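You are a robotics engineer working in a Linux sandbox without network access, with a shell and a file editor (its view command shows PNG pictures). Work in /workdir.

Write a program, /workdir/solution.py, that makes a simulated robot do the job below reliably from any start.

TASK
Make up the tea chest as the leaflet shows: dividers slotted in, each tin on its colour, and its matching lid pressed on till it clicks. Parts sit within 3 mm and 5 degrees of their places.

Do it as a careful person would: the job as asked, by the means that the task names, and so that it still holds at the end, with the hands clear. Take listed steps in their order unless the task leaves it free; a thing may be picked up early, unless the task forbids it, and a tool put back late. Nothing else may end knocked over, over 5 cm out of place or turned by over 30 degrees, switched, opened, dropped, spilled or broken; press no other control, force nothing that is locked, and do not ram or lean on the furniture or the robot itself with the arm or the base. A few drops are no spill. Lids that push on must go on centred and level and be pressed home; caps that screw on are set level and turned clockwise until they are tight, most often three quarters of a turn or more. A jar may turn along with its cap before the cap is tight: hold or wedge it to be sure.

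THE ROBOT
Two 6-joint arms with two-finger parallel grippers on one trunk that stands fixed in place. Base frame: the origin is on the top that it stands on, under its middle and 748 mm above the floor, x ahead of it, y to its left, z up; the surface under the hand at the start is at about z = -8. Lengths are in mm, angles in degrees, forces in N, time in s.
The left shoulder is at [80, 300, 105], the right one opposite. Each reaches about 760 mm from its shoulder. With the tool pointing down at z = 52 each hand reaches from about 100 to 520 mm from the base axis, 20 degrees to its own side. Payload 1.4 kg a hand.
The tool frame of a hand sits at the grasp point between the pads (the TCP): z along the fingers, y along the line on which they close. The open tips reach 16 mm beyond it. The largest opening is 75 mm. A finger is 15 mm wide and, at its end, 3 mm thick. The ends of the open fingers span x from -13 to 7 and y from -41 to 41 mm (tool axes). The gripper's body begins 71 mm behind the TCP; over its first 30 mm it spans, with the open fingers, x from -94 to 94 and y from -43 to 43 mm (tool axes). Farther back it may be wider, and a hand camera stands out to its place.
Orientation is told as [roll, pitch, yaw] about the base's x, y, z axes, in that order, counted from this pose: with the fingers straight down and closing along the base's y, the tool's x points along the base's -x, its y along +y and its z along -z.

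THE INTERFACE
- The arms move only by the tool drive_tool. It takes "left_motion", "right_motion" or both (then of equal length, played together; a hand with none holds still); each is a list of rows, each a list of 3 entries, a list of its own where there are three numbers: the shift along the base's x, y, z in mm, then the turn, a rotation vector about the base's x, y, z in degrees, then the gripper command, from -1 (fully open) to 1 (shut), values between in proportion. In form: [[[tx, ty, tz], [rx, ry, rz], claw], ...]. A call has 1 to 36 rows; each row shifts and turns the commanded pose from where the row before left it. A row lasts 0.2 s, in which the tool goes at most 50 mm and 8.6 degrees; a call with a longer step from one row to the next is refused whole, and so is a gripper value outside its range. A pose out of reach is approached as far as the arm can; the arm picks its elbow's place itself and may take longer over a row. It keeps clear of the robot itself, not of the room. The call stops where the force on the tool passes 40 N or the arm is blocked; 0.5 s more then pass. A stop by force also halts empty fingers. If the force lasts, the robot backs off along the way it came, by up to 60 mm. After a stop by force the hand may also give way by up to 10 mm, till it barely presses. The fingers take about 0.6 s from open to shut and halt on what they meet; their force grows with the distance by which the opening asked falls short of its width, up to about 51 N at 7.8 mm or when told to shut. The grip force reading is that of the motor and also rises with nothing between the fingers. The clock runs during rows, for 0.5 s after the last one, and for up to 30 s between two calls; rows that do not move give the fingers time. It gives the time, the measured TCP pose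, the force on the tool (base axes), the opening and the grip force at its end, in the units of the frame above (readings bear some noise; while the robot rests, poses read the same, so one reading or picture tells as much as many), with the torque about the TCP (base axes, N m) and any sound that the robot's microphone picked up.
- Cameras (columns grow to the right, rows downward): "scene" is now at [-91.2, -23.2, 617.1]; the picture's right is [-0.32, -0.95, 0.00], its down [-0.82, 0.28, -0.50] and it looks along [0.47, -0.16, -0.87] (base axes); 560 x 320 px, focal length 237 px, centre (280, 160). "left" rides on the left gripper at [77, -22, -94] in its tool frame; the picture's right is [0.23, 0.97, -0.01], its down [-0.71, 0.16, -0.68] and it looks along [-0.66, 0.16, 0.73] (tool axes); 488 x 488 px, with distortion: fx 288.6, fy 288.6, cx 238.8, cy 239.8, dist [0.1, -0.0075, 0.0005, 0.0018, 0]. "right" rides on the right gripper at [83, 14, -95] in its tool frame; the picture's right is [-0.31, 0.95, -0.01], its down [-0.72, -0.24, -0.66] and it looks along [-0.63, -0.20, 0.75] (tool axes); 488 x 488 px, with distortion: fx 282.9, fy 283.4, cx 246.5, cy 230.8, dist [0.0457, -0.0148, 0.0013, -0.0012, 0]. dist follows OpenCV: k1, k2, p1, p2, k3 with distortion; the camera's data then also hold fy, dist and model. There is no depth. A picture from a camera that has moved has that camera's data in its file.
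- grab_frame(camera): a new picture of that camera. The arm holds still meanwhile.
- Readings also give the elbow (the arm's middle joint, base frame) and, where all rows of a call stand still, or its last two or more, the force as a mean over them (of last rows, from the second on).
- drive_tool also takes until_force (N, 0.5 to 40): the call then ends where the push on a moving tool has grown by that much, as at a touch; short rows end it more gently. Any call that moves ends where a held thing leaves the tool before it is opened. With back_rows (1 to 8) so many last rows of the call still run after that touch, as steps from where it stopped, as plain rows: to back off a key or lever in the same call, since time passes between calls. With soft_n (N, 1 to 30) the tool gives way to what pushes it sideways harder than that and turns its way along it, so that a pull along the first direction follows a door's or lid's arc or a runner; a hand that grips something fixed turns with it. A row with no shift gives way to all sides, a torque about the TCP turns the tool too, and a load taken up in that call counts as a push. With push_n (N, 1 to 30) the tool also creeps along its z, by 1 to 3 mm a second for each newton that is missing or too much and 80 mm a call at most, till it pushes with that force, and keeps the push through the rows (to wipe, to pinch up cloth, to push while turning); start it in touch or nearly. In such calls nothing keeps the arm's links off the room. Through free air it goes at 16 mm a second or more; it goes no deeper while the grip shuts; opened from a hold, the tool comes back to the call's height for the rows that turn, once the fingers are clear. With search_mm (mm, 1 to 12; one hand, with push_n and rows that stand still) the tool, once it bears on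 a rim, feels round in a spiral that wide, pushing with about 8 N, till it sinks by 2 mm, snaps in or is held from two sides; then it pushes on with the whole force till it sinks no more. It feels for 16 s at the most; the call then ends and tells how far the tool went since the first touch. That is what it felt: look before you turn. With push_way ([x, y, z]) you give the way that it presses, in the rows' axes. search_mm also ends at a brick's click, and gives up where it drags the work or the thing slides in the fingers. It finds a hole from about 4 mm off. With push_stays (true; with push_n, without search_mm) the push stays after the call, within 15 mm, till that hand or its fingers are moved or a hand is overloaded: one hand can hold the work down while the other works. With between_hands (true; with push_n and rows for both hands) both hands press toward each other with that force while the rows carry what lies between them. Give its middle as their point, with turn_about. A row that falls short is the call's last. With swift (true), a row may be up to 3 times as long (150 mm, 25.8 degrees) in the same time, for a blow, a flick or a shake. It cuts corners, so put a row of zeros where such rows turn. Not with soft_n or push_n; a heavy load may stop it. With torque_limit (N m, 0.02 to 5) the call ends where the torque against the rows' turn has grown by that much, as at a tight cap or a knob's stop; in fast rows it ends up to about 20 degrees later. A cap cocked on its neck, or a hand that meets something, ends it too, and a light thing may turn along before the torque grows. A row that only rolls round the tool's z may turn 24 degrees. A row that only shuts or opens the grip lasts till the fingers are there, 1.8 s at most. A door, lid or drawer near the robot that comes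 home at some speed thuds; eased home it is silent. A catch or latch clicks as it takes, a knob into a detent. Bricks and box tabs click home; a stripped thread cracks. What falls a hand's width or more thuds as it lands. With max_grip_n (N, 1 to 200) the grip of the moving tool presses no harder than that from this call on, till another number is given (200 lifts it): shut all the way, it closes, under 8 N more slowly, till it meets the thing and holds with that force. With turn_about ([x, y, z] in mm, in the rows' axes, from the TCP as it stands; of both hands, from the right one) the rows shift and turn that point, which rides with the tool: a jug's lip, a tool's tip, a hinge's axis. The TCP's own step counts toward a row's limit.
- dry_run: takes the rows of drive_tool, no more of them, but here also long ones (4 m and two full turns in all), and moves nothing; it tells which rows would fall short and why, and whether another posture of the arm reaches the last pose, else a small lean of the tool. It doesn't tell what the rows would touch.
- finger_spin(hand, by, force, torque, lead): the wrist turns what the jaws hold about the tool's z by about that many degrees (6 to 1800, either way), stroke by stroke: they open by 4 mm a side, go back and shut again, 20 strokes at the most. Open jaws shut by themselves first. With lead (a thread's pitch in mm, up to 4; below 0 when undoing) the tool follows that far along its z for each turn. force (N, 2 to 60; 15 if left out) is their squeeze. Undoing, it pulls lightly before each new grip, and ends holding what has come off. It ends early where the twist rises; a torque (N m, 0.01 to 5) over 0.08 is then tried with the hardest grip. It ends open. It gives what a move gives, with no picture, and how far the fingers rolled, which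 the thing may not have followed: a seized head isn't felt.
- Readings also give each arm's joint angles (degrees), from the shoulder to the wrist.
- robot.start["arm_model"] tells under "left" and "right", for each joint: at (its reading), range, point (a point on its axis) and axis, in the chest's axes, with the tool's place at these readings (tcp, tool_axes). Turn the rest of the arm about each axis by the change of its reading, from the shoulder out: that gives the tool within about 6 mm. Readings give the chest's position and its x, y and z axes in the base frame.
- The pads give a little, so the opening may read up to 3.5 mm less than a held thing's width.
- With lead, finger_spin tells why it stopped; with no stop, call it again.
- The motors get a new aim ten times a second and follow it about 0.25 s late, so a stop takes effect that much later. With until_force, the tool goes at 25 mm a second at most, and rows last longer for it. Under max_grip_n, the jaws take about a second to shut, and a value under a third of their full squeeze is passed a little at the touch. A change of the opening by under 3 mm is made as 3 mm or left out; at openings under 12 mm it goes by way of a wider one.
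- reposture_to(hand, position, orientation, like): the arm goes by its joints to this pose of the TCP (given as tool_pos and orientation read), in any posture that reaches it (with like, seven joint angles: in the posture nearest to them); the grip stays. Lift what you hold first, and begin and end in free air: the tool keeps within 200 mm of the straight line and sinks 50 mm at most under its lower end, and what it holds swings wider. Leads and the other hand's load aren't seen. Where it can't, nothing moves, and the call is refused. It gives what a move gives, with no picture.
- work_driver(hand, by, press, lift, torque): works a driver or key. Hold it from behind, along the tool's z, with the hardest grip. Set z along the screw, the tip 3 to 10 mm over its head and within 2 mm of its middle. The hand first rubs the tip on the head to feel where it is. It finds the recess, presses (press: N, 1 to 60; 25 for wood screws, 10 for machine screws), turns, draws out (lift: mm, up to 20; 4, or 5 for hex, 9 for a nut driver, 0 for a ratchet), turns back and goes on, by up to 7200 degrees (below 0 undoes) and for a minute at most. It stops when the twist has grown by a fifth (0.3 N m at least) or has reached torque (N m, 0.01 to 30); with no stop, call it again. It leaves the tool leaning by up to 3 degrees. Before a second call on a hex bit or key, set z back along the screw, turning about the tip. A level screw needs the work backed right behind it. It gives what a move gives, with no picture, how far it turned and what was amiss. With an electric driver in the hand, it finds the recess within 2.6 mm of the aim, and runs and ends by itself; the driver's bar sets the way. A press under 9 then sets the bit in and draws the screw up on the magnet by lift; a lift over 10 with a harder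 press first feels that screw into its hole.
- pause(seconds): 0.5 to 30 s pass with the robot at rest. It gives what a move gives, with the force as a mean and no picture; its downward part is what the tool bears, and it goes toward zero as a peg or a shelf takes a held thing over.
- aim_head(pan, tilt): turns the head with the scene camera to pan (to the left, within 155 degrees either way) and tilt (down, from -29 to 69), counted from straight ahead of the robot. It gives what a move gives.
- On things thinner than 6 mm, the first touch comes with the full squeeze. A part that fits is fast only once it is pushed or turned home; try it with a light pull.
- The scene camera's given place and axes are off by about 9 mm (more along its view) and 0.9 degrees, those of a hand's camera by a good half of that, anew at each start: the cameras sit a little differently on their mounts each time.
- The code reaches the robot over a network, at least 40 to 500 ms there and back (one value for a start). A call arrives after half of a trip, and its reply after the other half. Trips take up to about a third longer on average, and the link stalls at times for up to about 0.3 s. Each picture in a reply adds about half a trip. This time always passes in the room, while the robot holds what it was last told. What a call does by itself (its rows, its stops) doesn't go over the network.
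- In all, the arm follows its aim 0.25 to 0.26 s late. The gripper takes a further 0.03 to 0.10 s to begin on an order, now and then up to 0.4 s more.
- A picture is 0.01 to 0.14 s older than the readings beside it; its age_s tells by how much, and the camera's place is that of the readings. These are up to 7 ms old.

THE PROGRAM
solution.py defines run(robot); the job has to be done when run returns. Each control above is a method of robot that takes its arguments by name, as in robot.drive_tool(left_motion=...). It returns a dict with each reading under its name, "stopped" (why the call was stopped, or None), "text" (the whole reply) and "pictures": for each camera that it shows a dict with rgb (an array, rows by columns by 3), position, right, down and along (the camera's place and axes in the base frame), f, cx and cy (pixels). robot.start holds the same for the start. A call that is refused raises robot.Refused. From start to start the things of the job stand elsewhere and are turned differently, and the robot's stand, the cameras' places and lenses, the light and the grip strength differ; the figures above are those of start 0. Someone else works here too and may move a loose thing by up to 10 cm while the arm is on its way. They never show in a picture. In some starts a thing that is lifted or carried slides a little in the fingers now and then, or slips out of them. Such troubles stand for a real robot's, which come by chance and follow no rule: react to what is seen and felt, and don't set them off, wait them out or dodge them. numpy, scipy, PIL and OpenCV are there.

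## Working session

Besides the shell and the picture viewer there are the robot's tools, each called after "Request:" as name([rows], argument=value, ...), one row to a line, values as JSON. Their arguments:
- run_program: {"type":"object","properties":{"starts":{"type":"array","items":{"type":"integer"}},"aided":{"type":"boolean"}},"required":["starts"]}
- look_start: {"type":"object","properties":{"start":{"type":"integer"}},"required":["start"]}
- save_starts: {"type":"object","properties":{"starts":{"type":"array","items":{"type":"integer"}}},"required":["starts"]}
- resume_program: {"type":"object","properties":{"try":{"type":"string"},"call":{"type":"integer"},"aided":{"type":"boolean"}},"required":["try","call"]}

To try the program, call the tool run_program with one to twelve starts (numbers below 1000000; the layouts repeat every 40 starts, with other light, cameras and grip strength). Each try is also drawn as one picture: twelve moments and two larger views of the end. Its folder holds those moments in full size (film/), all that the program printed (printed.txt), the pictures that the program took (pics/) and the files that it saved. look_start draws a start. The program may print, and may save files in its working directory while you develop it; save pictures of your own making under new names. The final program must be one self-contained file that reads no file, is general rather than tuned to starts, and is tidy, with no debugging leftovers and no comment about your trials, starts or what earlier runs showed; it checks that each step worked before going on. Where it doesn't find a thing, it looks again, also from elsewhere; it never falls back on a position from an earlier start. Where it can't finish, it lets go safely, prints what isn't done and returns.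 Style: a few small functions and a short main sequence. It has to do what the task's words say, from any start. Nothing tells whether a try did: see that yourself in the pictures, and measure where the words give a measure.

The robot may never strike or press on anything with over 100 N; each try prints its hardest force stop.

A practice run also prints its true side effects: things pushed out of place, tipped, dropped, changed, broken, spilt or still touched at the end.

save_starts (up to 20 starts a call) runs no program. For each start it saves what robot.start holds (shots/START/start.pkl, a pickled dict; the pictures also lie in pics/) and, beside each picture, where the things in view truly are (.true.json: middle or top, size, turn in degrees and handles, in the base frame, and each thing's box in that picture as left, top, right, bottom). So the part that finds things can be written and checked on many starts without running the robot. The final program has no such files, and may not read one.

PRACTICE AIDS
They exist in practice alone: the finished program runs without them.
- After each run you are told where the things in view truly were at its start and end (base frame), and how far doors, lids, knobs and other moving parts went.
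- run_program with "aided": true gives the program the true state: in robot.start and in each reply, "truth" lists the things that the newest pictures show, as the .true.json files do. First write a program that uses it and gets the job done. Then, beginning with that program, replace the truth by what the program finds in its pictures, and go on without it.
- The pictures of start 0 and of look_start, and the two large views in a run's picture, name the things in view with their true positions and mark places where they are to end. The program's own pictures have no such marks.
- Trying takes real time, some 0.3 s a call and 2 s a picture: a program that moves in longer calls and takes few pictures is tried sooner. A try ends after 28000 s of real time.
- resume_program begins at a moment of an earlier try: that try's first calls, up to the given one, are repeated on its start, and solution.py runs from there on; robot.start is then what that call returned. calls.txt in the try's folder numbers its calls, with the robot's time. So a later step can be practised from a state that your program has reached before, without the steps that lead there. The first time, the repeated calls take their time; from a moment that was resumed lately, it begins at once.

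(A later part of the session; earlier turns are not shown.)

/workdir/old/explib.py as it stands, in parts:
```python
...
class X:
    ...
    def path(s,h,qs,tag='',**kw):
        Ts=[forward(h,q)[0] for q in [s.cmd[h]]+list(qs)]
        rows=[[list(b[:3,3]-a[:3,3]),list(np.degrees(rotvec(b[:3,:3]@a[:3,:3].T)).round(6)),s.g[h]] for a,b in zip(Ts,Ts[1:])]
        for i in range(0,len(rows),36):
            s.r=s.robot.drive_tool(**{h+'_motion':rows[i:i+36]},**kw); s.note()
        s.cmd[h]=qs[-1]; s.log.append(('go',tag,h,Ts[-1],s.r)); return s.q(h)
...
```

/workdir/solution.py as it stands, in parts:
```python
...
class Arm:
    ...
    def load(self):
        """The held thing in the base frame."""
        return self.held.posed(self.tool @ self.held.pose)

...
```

View /tmp/A.png

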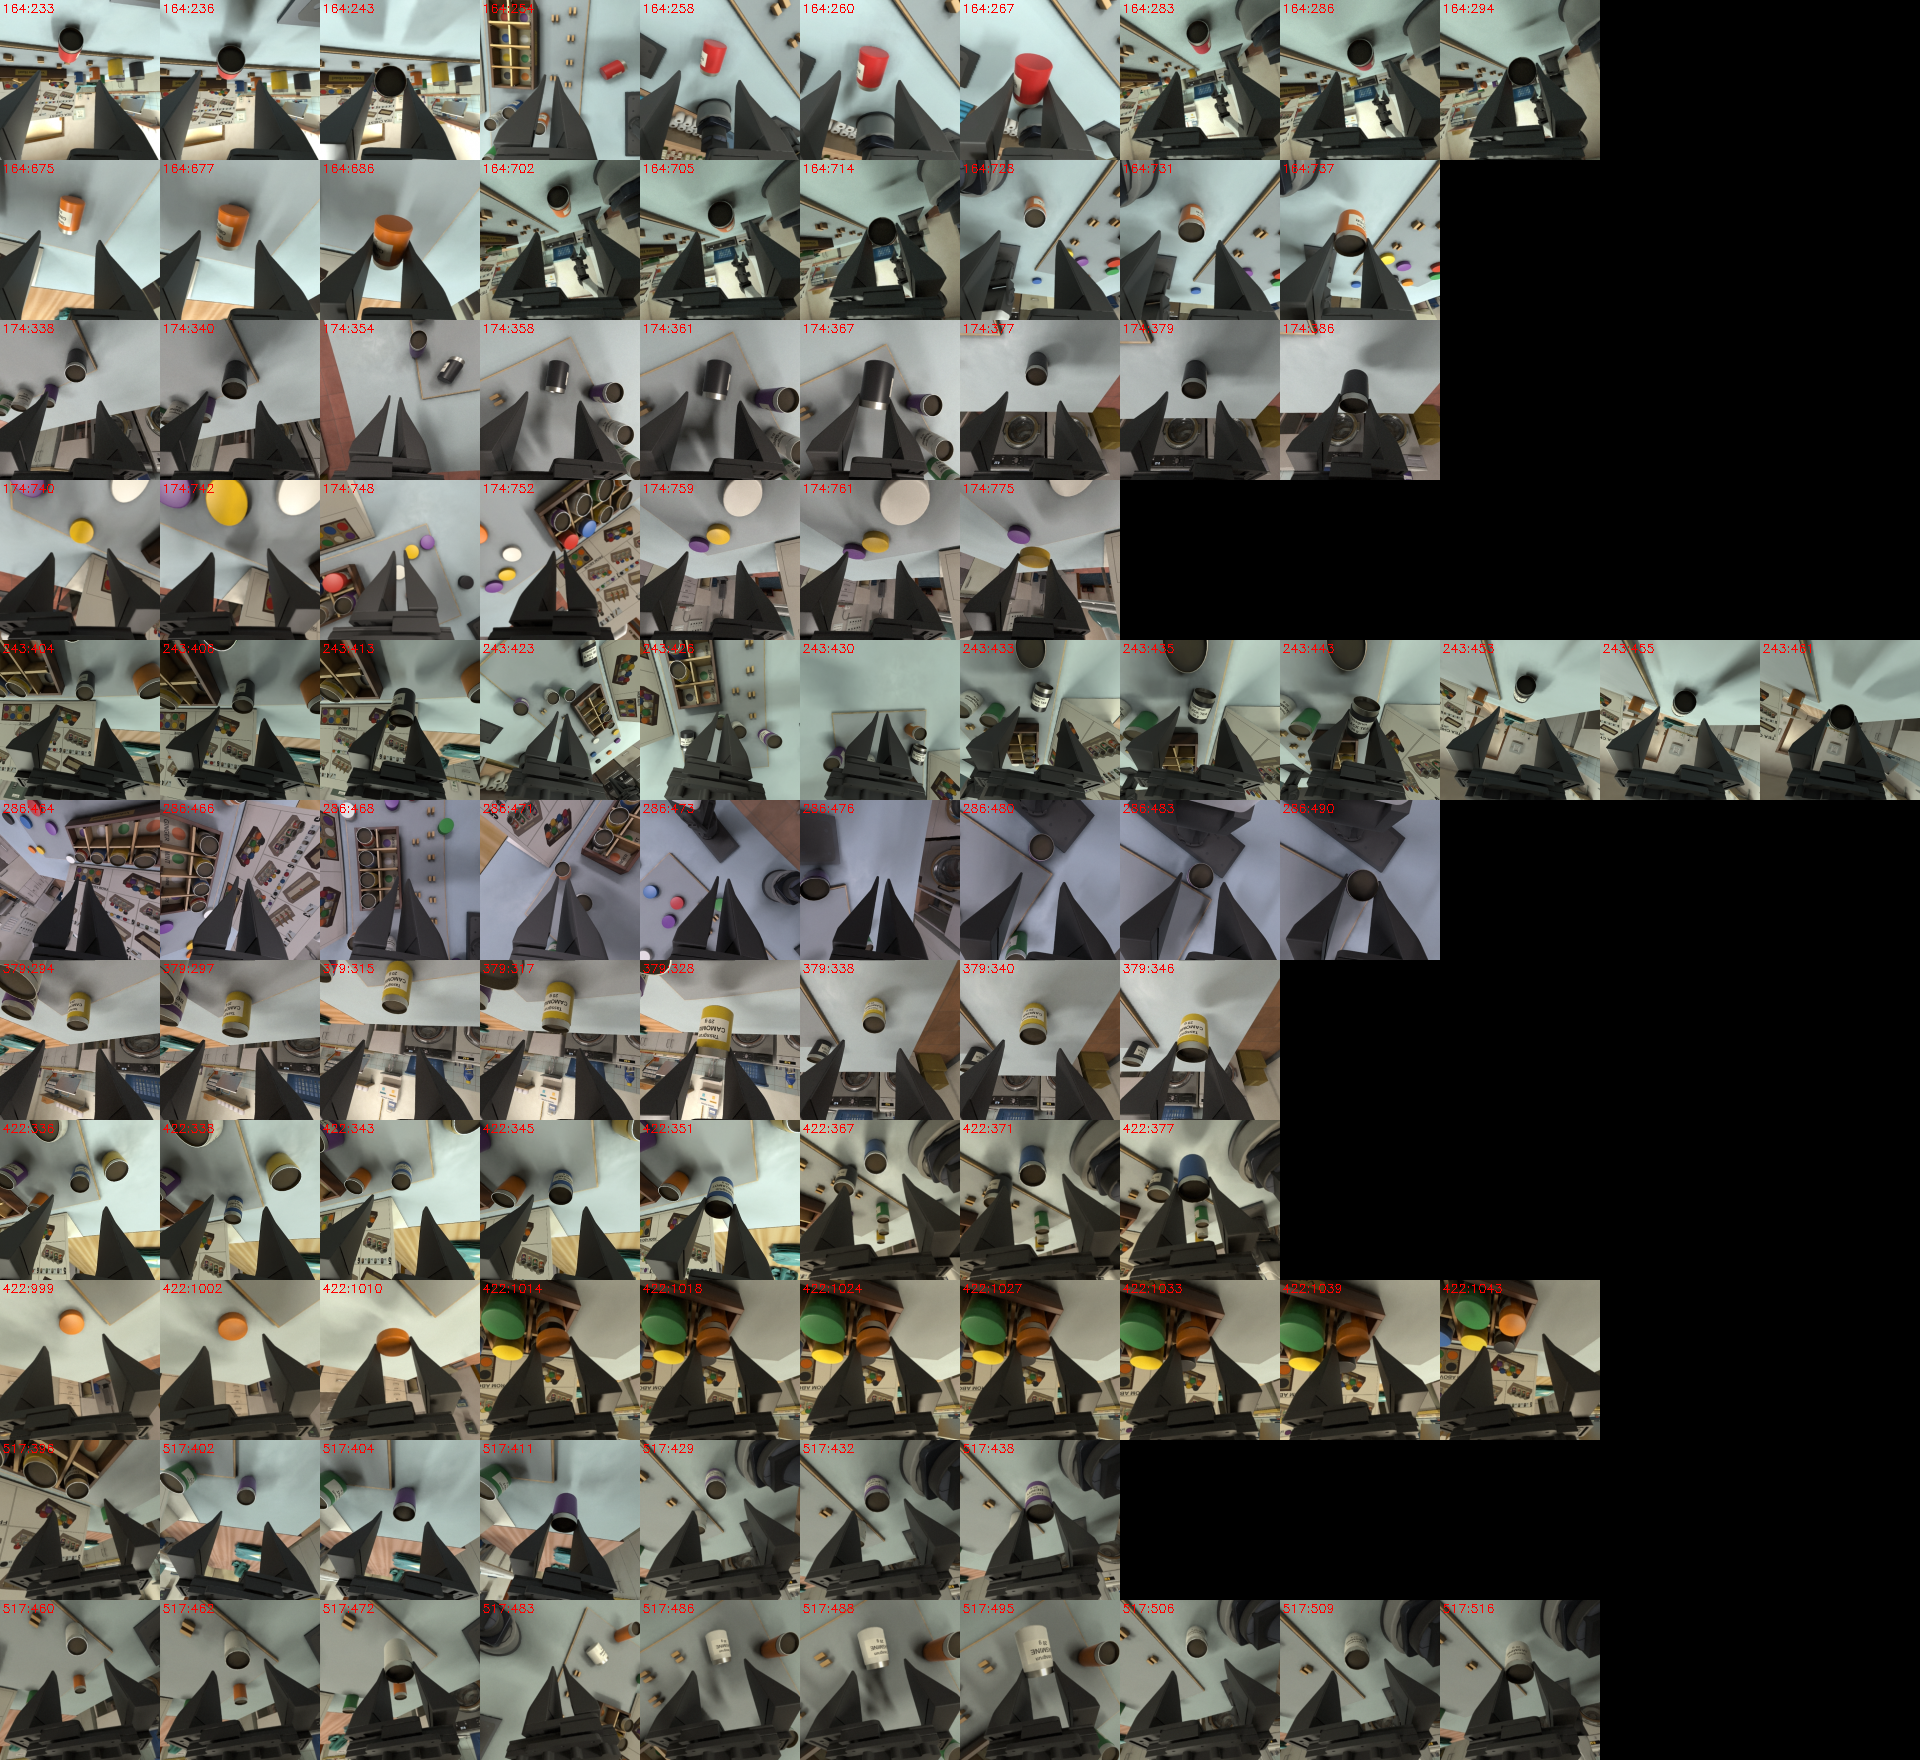

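View /tmp/B.png

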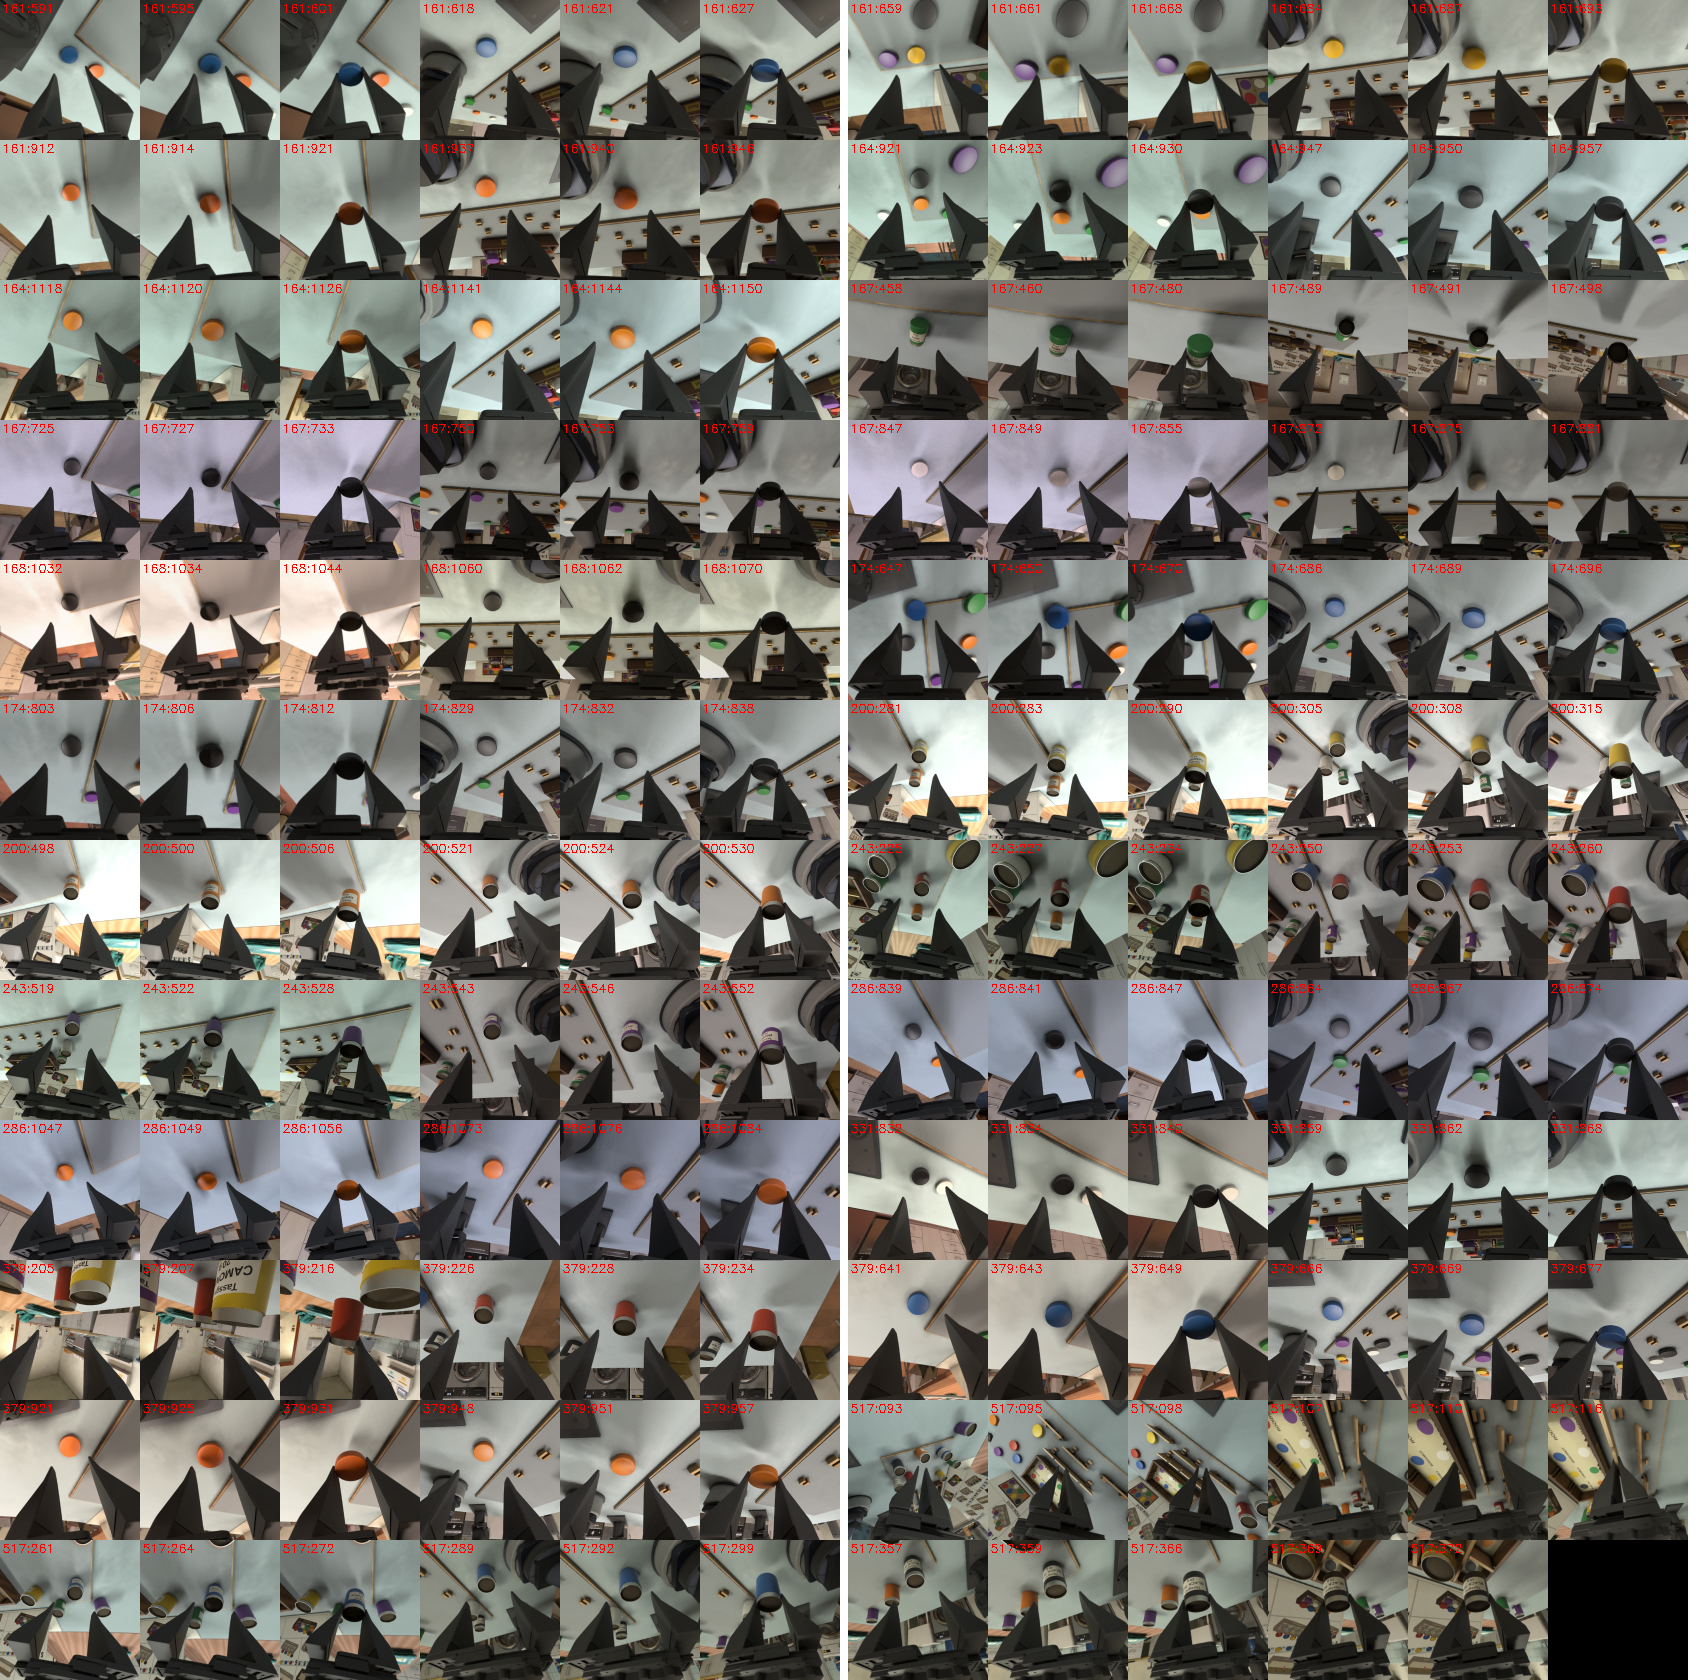

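View /tmp/C.png

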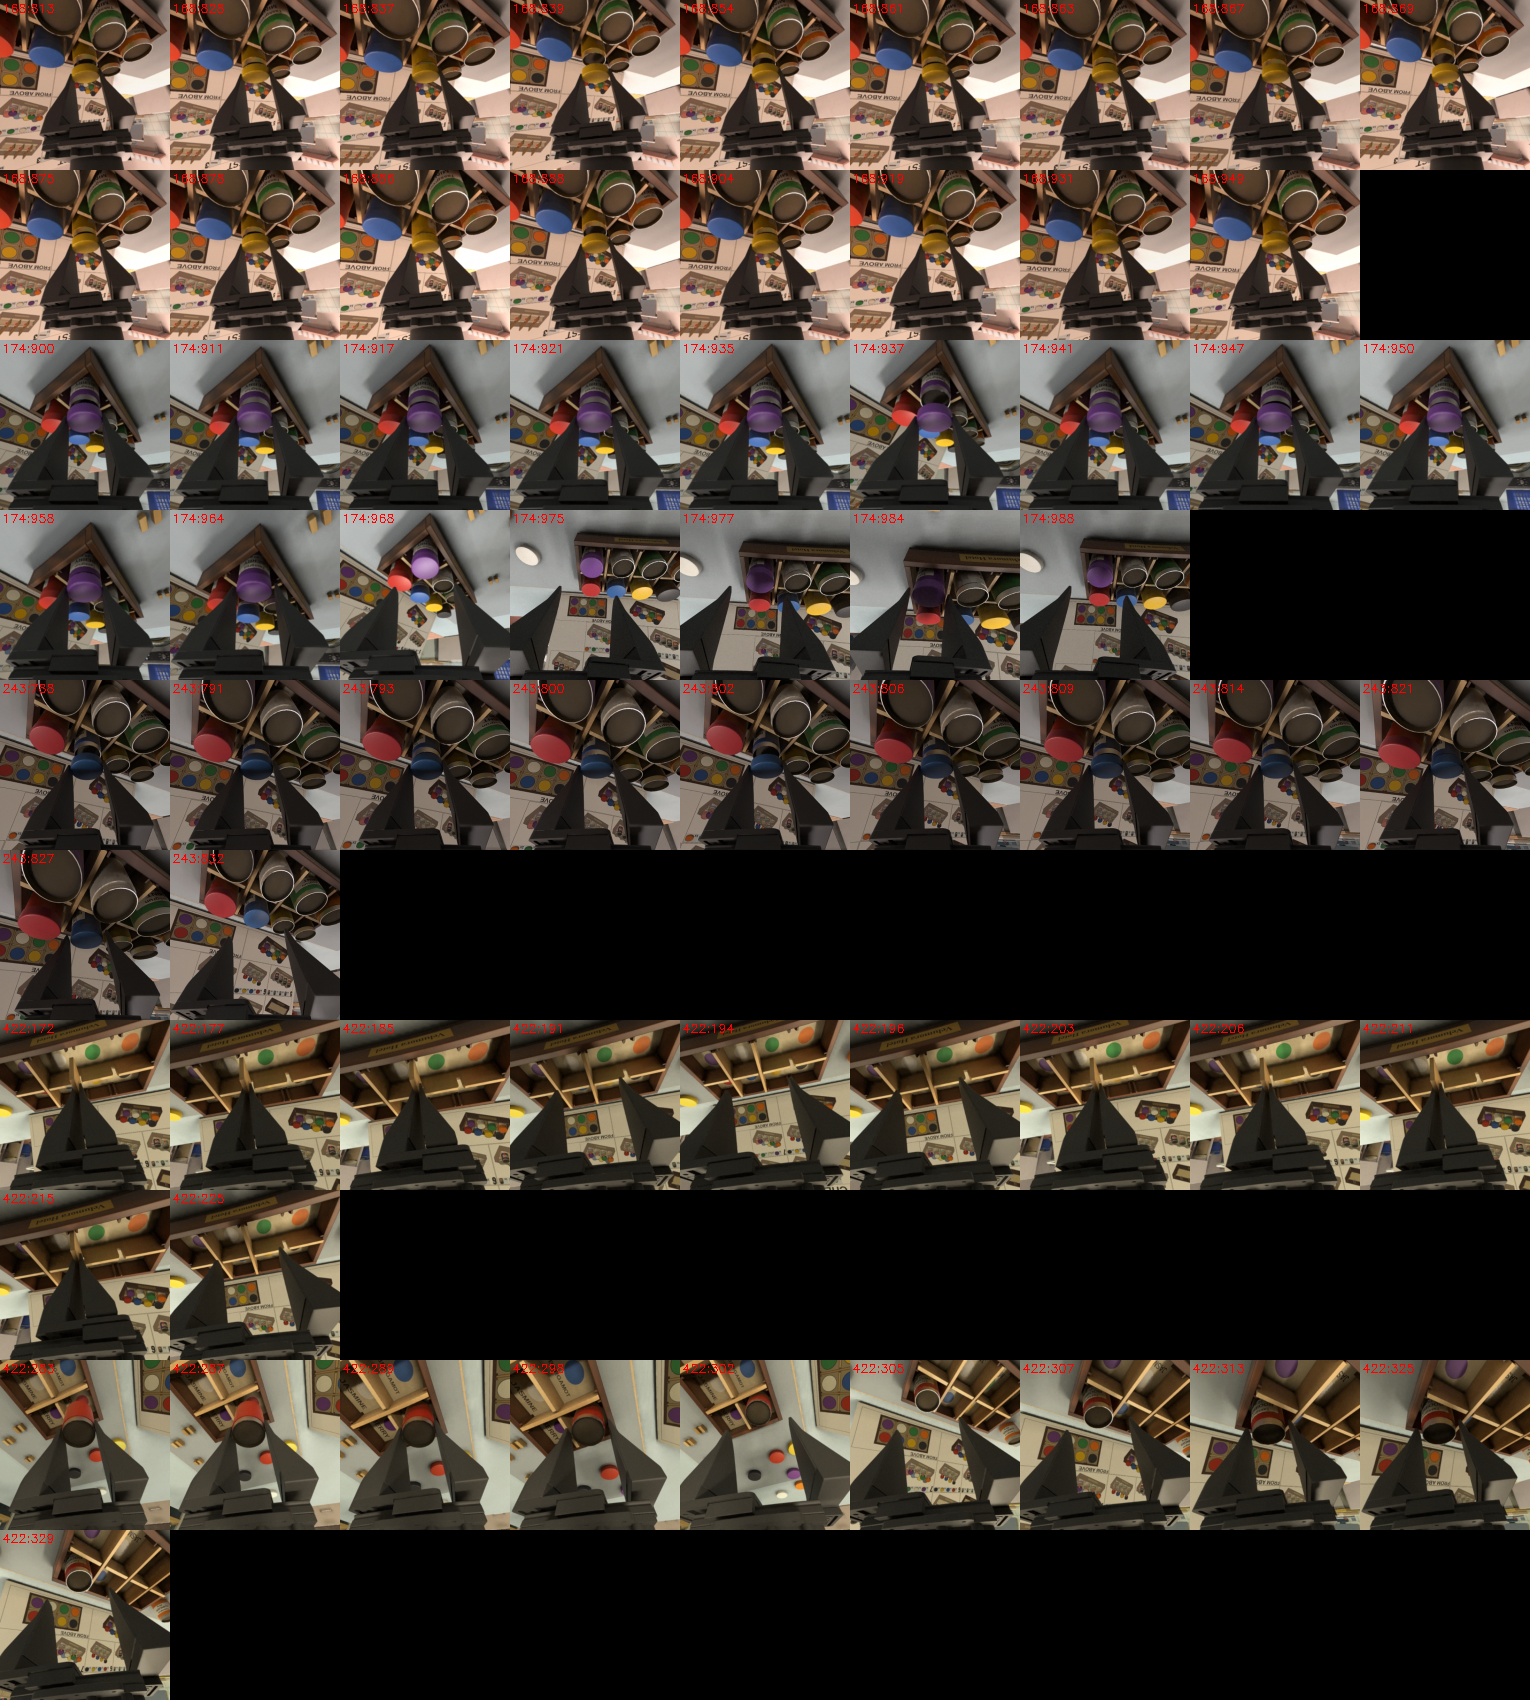

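```bash
cd /workdir/runs/032_start164; export OMP_NUM_THREADS=1; python - <<'E'
import cv2, glob, numpy as np, os, pickle
fs=sorted(glob.glob('film/*.png'))
T=[]
for f in fs:
    t=cv2.resize(cv2.imread(f)[50:290,60:400],(476,336),interpolation=cv2.INTER_CUBIC); cv2.putText(t,os.path.basename(f),(4,16),0,.6,(0,0,255),2); T.append(t)
cv2.imwrite('/tmp/f164.png',np.vstack([np.hstack(T[i:i+4]) for i in (0,4,8)]))
legs=pickle.load(open('/tmp/legs.pkl','rb'))[164]
L=[f for o,l in legs if not o for f,_ in l if 250<=int(os.path.basename(f).split('_')[0])<=677]
T=[]
for f in L:
    t=cv2.resize(cv2.imread('../'+f[:-4]+'png'),(240,240),interpolation=cv2.INTER_AREA); cv2.putText(t,os.path.basename(f)[:-5],(2,14),0,.5,(0,0,255),1); T.append(t)
while len(T)%7: T.append(T[0]*0)
cv2.imwrite('/tmp/p164.png',np.vstack([np.hstack(T[i:i+7]) for i in range(0,len(T),7)]))
E
cd /workdir; cmp solution.py runs/032_start164/solution.py && echo unchanged
```

```text
unchanged
```

View /tmp/f164.png

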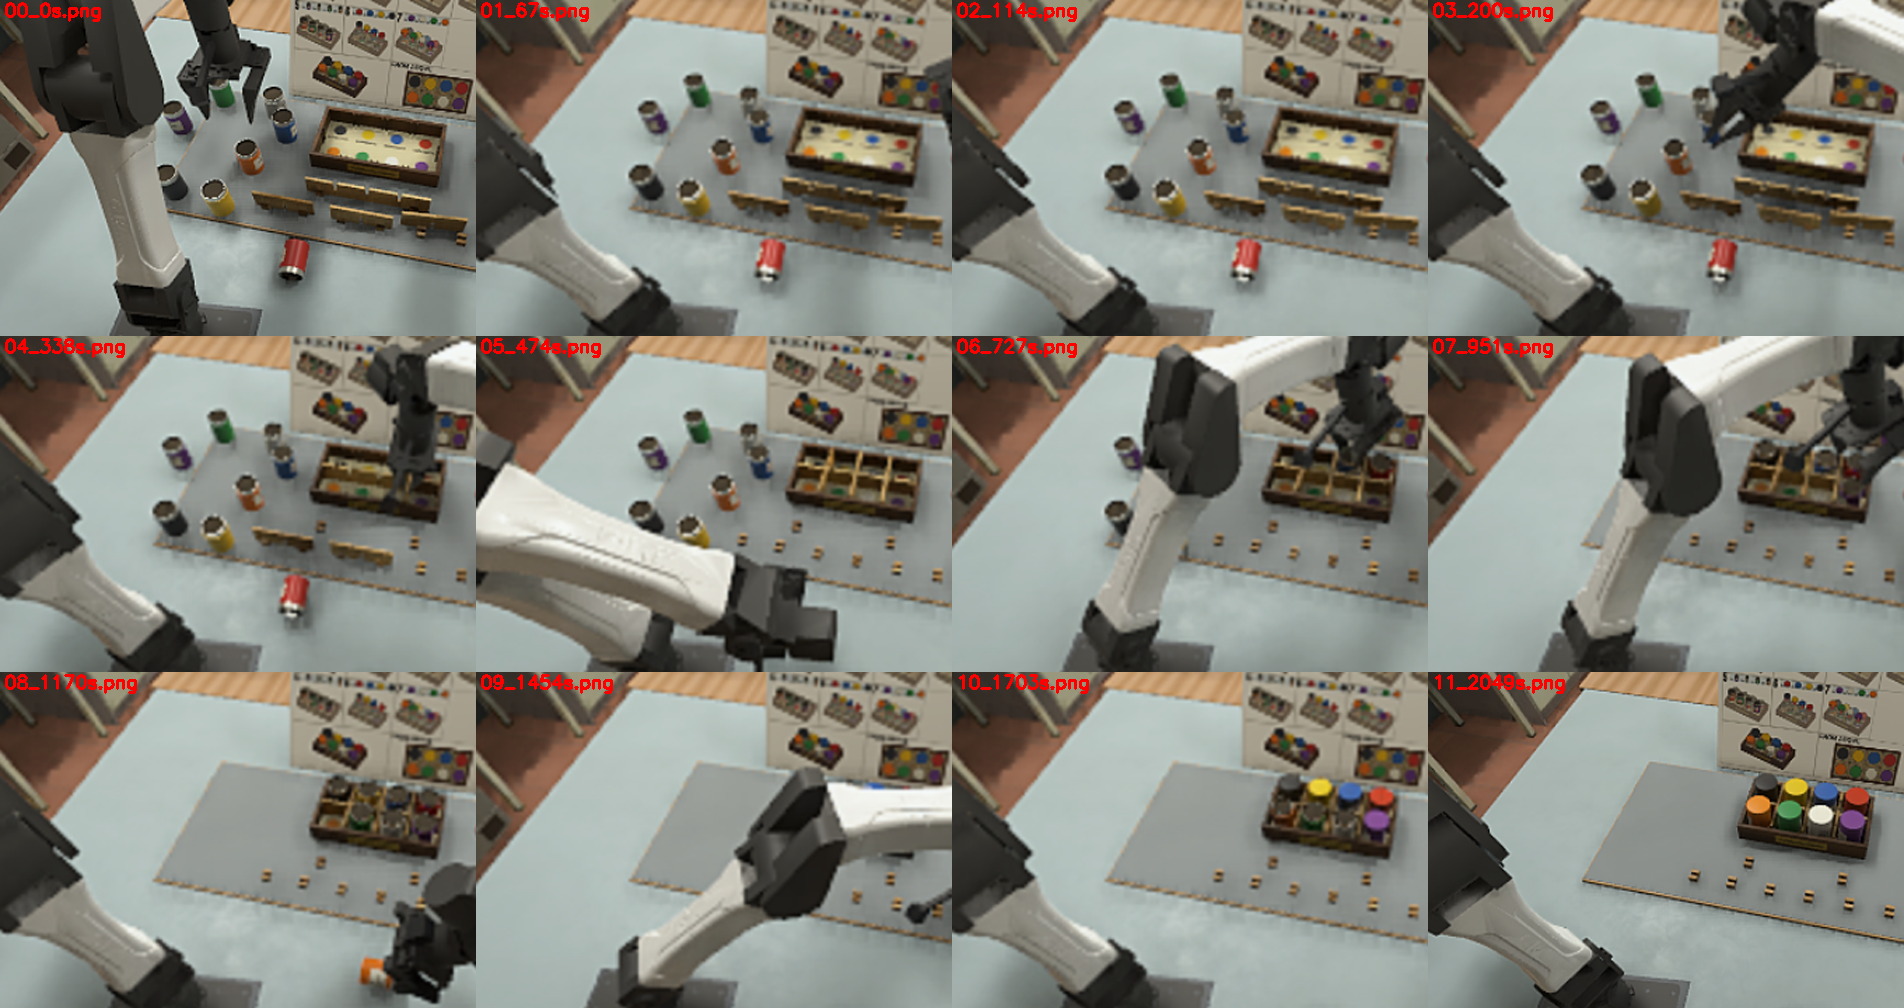

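View /tmp/p164.png

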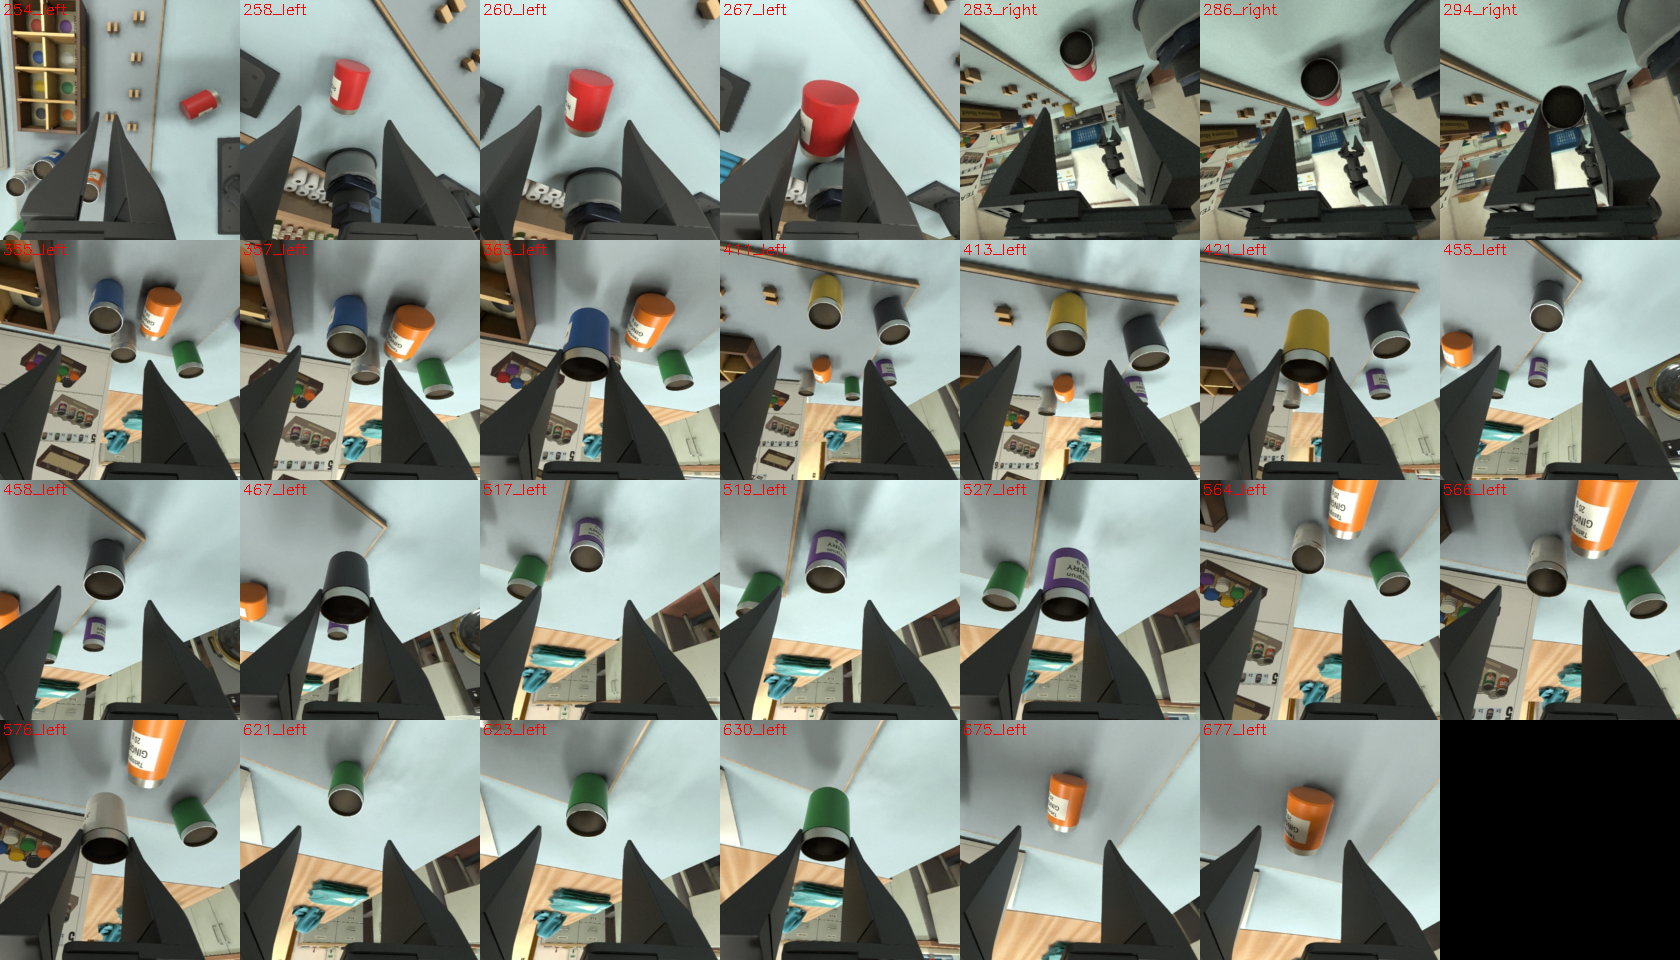

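```bash
cd /workdir; cp solution.py final_032.py; cp -r src src_032; awk '$2>455 && $2<520' runs/032_start164/calls.txt | tr '\n' ';'; echo; cd src; cat dbg.py | head -120; ../build.sh s[1-9]_*.py dbg.py
```

```text
196 462.8 s drive_tool;197 463.8 s drive_tool;198 463.9 s grab_frame;199 464.9 s dry_run;200 468.1 s drive_tool;201 468.2 s grab_frame;202 469.5 s drive_tool;203 471.5 s drive_tool;204 474.0 s drive_tool;205 475.2 s drive_tool;206 478.0 s drive_tool;207 478.1 s grab_frame;208 480.9 s drive_tool;209 481.9 s pause;210 482.7 s reposture_to;211 483.9 s drive_tool;212 487.3 s drive_tool;213 488.3 s drive_tool;214 490.3 s drive_tool;215 498.4 s drive_tool;216 499.6 s drive_tool;217 499.7 s grab_frame;218 504.9 s drive_tool;219 512.7 s drive_tool;220 515.1 s drive_tool;221 515.2 s grab_frame;
from s8_job import *  #DEV
import pickle,time,traceback
np.set_printoptions(precision=2,suppress=True,linewidth=220)
LIMIT=[3300,30];SB=[];LOG=[];NP=[0];CLK=[0]
_f=None
def say(*a):
    global _f
    if _f is None: _f=open('dbg.txt','w')
    print(f'[{CLK[0]:.0f}s p{NP[0]}]',*a,file=_f,flush=True)
class Spy:
    def __init__(s,r): s._r=r;s.start=r.start;s.Refused=r.Refused;s.n=0
    def __getattr__(s,k):
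        def f(**kw):
            r=getattr(s._r,k)(**kw);s.n+=1
            if CLK[0]-s.start.get('clock',0)>LIMIT[0] or len(SB)>LIMIT[1]: raise TimeoutError
            if k=='grab_frame':
                NP[0]+=1
                if 'truth' in r: LOG.append(('truth',r['truth'],NP[0]))
            else:
                CLK[0]=r.get('clock',CLK[0])
                n=[x for x in r['text'].split('\n') if x and not x.startswith(('left_','right_','chest','head','clock','left joints','right joints','stops so'))]
                if n: say('call',s.n,k,n)
            return r
        return f
def wrap(cls,name):
    def deco(g):
        f=getattr(cls,name) if cls else globals()[name]
        h=lambda *a,**k:g(f,*a,**k)
        setattr(cls,name,h) if cls else globals().__setitem__(name,h)
        return g
    return deco
@wrap(Arm,'send')
def _send(f,s,aims,**k):
    m=s.motors
    try: return f(s,aims,**k)
    finally: LOG.append(('send',s.hand,m,np.array(aims),s.motors,s.opening,s.reply[s.hand+'_contact_force']))
BENCH=[None]
def nm(t): return (COLOURS[t.misfits.argmin()]+' ' if t.kind in ROUND else '')+t.kind
def tw(o): return np.r_[o[:3],o[3:]/DEGREE].round(1)
def ds(t): return f'{nm(t)} {t.middle.round()} ln{lean(t.pose)/DEGREE:.0f} s{t.score:.2f}'+(f' m{t.misfits.min():.1f}' if t.misfits.min()>1 else '')
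@wrap(Arm,'look')
def _look(f,s,**k):
    v=f(s,**k);v.n=NP[0];v.pose0=v.pose;LOG.append(('look',NP[0],s.hand,dict(pose=v.pose,q=s.q,motors=s.motors,tool=s.tool,opening=s.opening,grey=s.grey,scale=Thing.scale,mount=s.mount,chest=BENCH[0].chest.pose,parts=[(t.kind,t.pose,t.score,t.misfits) for t in BENCH[0].parts()],nloose=len(BENCH[0].loose),held=s.held and (s.held.kind,s.held.pose),seats=[(x.thing and x.thing.pose,x.done) for x in BENCH[0].seats])));return v
@wrap(Thing,'fitted')
def _fitted(f,s,v,*a,**k):
    r=f(s,v,*a,**k);W=getattr(v,'pose0',v.pose)@undo(v.pose);LOG.append(('fit',getattr(v,'n',0),s.kind,W@s.pose,W@r.pose,r.score))
    if VERB[0]: say('   fit',s.kind,f'{r.score:.2f}',tw(offset(s.pose,r.pose)))
    return r
VERB=[0]
@wrap(Bench,'sight_chest')
def _sc(f,s,v,*a,**k):
    r=f(s,v,*a,**k);LOG.append(('fit',getattr(v,'n',0),'chest',s.chest.pose,r.pose,r.score))
    if VERB[0]: say('   fit chest',f'{r.score:.2f}',tw(offset(s.chest.pose,r.pose)))
    return r
@wrap(None,'adjust')
def _adj(f,s,si):
    r=f(s,si);say('calib scale',round(Thing.scale,4),s.chest.pose[:3,3],len(si),'rms',np.sqrt((r[-6*len(si):].reshape(-1,6)**2).mean(0))*[.7,.7,.7,.2,.2,.2],*[a.bias/DEGREE for a in s.arms])
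@wrap(Bench,'__init__')
def _in(f,s,r):
    BENCH[0]=s;f(s,r)
    if 'truth' in r.start: r.aim_head(pan=150,tilt=-20);r.grab_frame(camera='scene')
@wrap(None,'scan')
def _scan(f,b,view,*a):
    v=VERB[0];VERB[0]=0;o=list(b.loose);n=len(LOG);r=f(b,view,*a);del LOG[n:];VERB[0]=v;say('scan',b.busy.hand,len(b.loose),len(stock(b)),'+',[ds(t) for t in b.loose if t not in o and t.sure],'-',[ds(t) for t in o if t not in b.loose and t.sure]);LOG.append(('scan',NP[0],[(t.kind,t.pose,t.score,t.misfits) for t in b.loose]));return r
@wrap(None,'take_stock')
def _ts(f,b,*a):
    r=f(b,*a);say('STOCK',[ds(t) for t in b.loose],'MISSING',[s.name for s in b.seats if not s.thing and s not in stock(b)]);VERB[0]=1;return r
@wrap(None,'plan')
def _plan(f,b,t,seat,*a):
    t0=time.process_time();r=f(b,t,seat,*a);g=r[1];say('PLAN',seat.name,ds(t),r[0].hand,'tilt',round(np.arctan2(g[0,2],-g[2,2])/DEGREE),'x',round(move(g,PAD)[0]),'via',r[2] and ds(r[2]),f'{time.process_time()-t0:.1f}s');return r
@wrap(Arm,'settle')
def _settle(f,s,tool,*a):
    n=s.robot.n;f(s,tool,*a);p=frame(a[3]) if len(a)>3 else np.eye(4);say('  settle',s.robot.n-n,tw(offset(s.tool@p,tool@p)))
def moved(name):
    @wrap(Arm,name)
    def _m(f,s,*a):
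        T=s.tool;f(s,*a);say('  '+name,np.round(a[0],1),tw(offset(T,s.tool)),'open',s.opening,*(['F',LOG[-2][-1]] if name=='press' else []))
for n_ in('sink','press','set_jaws'): moved(n_)
@wrap(None,'height_over')
def _ho(f,arm,tool):
    r=f(arm,tool);say('  over',tw(offset(tool@arm.held.pose,arm.tool@arm.held.pose)));return r
@wrap(None,'inspect')
def _pi(f,b,seat):
    e=f(b,seat);say('INSPECT',seat.name,e@b.chest.pose[:3,:3],f'ln{lean(seat.thing.pose)/DEGREE:.1f} s{seat.thing.score:.2f}','clicked'*seat.clicked,'calls',b.busy.robot.n);LOG.append(('inspect',NP[0],seat.name,np.array(seat.position)*Thing.scale,e@b.chest.pose[:3,:3]));return e
@wrap(Setback,'__init__')
def _sb(f,s,*a): f(s,*a);say('SETBACK',*a);SB.append(a[0])
_run=run
def run(robot):
    t=time.time();c=time.process_time();r=Spy(robot)
    try: _run(r)
    except Exception as e: print([f'{x.name}:{x.lineno}' for x in traceback.extract_tb(e.__traceback__) if x.name[0] not in '_<'],repr(e))
    finally:
        pickle.dump(LOG,open('log.pkl','wb'));print(f'calls {r.n} pics {NP[0]} real {time.time()-t:.0f} cpu {time.process_time()-c:.0f} clock {CLK[0]} setbacks {len(SB)}')
@wrap(None,'search')
def _search(f,b,seat):
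    v=VERB[0];VERB[0]=0;o=list(b.loose);CC.clear();f(b,seat);VERB[0]=v
    if CC: say('STRAYS',seat.name,*[f'| {b.chest.local(t.middle).round()} ln{lean(t.pose)/DEGREE:.0f} s{t.score:.2f} n{int(t.sure)} c{t.misfits[seat.colour]:.1f}' for t in [t for i,t in enumerate(sorted(CC,key=lambda t:-t.score)) if not any(alike(t,u) for u in sorted(CC,key=lambda t:-t.score)[:i])][:3]])
CC=[]
@wrap(None,'cross_checked')
def _cc(f,*a):
    VERB[0]=0;n=len(LOG);r=f(*a);del LOG[n:];CC.append(r);return r
@wrap(None,'strays')
def _st(f,*a):
    VERB[0]=0;n=len(LOG);r=list(f(*a));del LOG[n:];return r
@wrap(None,'draw_near')
def _dn(f,b,a,t): say('PLAN draw',ds(t));f(b,a,t)
def loud(name):
    @wrap(None,name)
    def _l(f,*a):
        try: return f(*a)
        except (ValueError,IndexError) as e: say('SETBACK ERROR',[f'{x.name}:{x.lineno}' for x in traceback.extract_tb(e.__traceback__) if x.name[0] not in '_<'],repr(e));raise
for n_ in('fetch','inspect','mend','recover','calibrate','take_stock'): loud(n_)
2110 ../solution.py
```

Request:
run_program(starts=[164,174], aided=true)

```text
start 164: the program ran to its end; ended at 1840 s after 1052 calls; force stops 0; side effects: none; picture: runs/033_start164/film.png
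truly, at the start (base frame, mm): long divider middle [308.0, 45.0, 28.0], turned 83.0 degrees; short divider middle [275.0, 195.0, 28.0], turned 83.0 degrees; short divider middle [258.0, 51.0, 28.0], turned 83.0 degrees; short divider middle [260.0, -77.0, 28.0], turned 88.0 degrees; black tea tin middle [298.0, 389.0, 38.0], turned 152.0 degrees; yellow tea tin middle [274.0, 297.0, 38.0], turned 97.0 degrees; blue tea tin middle [448.0, 216.0, 38.0], turned 24.0 degrees; red tea tin middle [179.0, 160.0, 18.0], turned -96.0 degrees; orange tea tin middle [366.0, 265.0, 38.0], turned 15.0 degrees; green tea tin middle [533.0, 365.0, 38.0], turned 107.0 degrees; white tea tin middle [505.0, 247.0, 38.0], turned 1.0 degrees; purple tea tin middle [469.0, 473.0, 18.0], turned 167.0 degrees; black tin lid middle [327.0, -289.0, 14.0], turned 164.0 degrees; yellow tin lid middle [238.0, -189.0, 14.0], turned 155.0 degrees; blue tin lid middle [323.0, -415.0, 3.0], turned 36.0 degrees; red tin lid middle [424.0, -174.0, 14.0], turned 63.0 degrees
truly, at the end (base frame, mm): long divider middle [428.0, 32.0, 34.0], turned 83.0 degrees; short divider middle [435.0, 91.0, 34.0], turned 173.0 degrees; short divider middle [429.0, 31.0, 34.0], turned 173.0 degrees; short divider middle [421.0, -28.0, 34.0], turned -7.0 degrees; black tea tin middle [469.0, 117.0, 44.0], turned 91.0 degrees; yellow tea tin middle [461.0, 57.0, 44.0], turned 51.0 degrees; blue tea tin middle [454.0, -2.0, 44.0], turned -23.0 degrees; red tea tin middle [447.0, -62.0, 44.0], turned -132.0 degrees; orange tea tin middle [410.0, 125.0, 44.0], turned -28.0 degrees; green tea tin middle [403.0, 65.0, 44.0], turned 46.0 degrees; white tea tin middle [395.0, 6.0, 44.0], turned -51.0 degrees;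 purple tea tin middle [389.0, -55.0, 44.0], turned 160.0 degrees; black tin lid middle [469.0, 117.0, 71.0], turned -64.0 degrees; yellow tin lid middle [461.0, 57.0, 71.0], turned -167.0 degrees; blue tin lid middle [454.0, -2.0, 71.0], turned 99.0 degrees; red tin lid middle [447.0, -62.0, 71.0], turned 73.0 degrees
The chest is made up.
calls 1052 pics 219 real 2261 cpu 123 clock 1840.4 setbacks 0

start 174: the program ran to its end; ended at 1927 s after 1057 calls; force stops 0; side effects: none; picture: runs/033_start174/film.png
truly, at the start (base frame, mm): long divider middle [295.0, 152.0, 25.0], turned 90.0 degrees; short divider middle [270.0, 323.0, 25.0], turned 81.0 degrees; short divider middle [247.0, 183.0, 25.0], turned 81.0 degrees; short divider middle [222.0, 26.0, 25.0], turned 81.0 degrees; black tea tin middle [282.0, 511.0, 35.0], turned 107.0 degrees; yellow tea tin middle [440.0, 428.0, 35.0], turned -62.0 degrees; blue tea tin middle [379.0, 397.0, 35.0], turned 32.0 degrees; red tea tin middle [280.0, 428.0, 35.0], turned 120.0 degrees; orange tea tin middle [526.0, 386.0, 35.0], turned 72.0 degrees; green tea tin middle [565.0, 477.0, 35.0], turned -119.0 degrees; white tea tin middle [490.0, 502.0, 35.0], turned -73.0 degrees; purple tea tin middle [407.0, 537.0, 35.0], turned 46.0 degrees; black tin lid middle [224.0, -255.0, 1.0], turned -94.0 degrees; yellow tin lid middle [450.0, -115.0, 12.0], turned -85.0 degrees; blue tin lid middle [148.0, -204.0, 7.0], turned -128.0 degrees; red tin lid middle [257.0, -173.0, 12.0], turned 157.0 degrees
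truly, at the end (base frame, mm): long divider middle [412.0, 156.0, 31.0], turned 81.0 degrees; short divider middle [421.0, 214.0, 31.0], turned -9.0 degrees; short divider middle [413.0, 156.0, 31.0], turned 171.0 degrees; short divider middle [403.0, 99.0, 31.0], turned 171.0 degrees; black tea tin middle [457.0, 238.0, 41.0], turned 28.0 degrees; yellow tea tin middle [447.0, 180.0, 41.0], turned -130.0 degrees; blue tea tin middle [438.0, 122.0, 41.0], turned -43.0 degrees; orange tea tin middle [398.0, 248.0, 41.0], turned 17.0 degrees; green tea tin middle [389.0, 190.0, 41.0], turned 169.0 degrees; white tea tin middle [379.0, 132.0, 41.0], turned -153.0 degrees; black tin lid middle [457.0, 238.0, 68.0], turned -24.0 degrees; yellow tin lid middle [447.0, 180.0, 68.0], turned -54.0 degrees; blue tin lid middle [438.0, 122.0, 68.0], turned -91.0 degrees; orange tin lid middle [398.0, 248.0, 68.0], turned 10.0 degrees; green tin lid middle [389.0, 190.0, 68.0], turned 143.0 degrees; white tin lid middle [379.0, 132.0, 68.0], turned -49.0 degrees
The chest is made up.
calls 1057 pics 220 real 2443 cpu 125 clock 1926.5 setbacks 1
```

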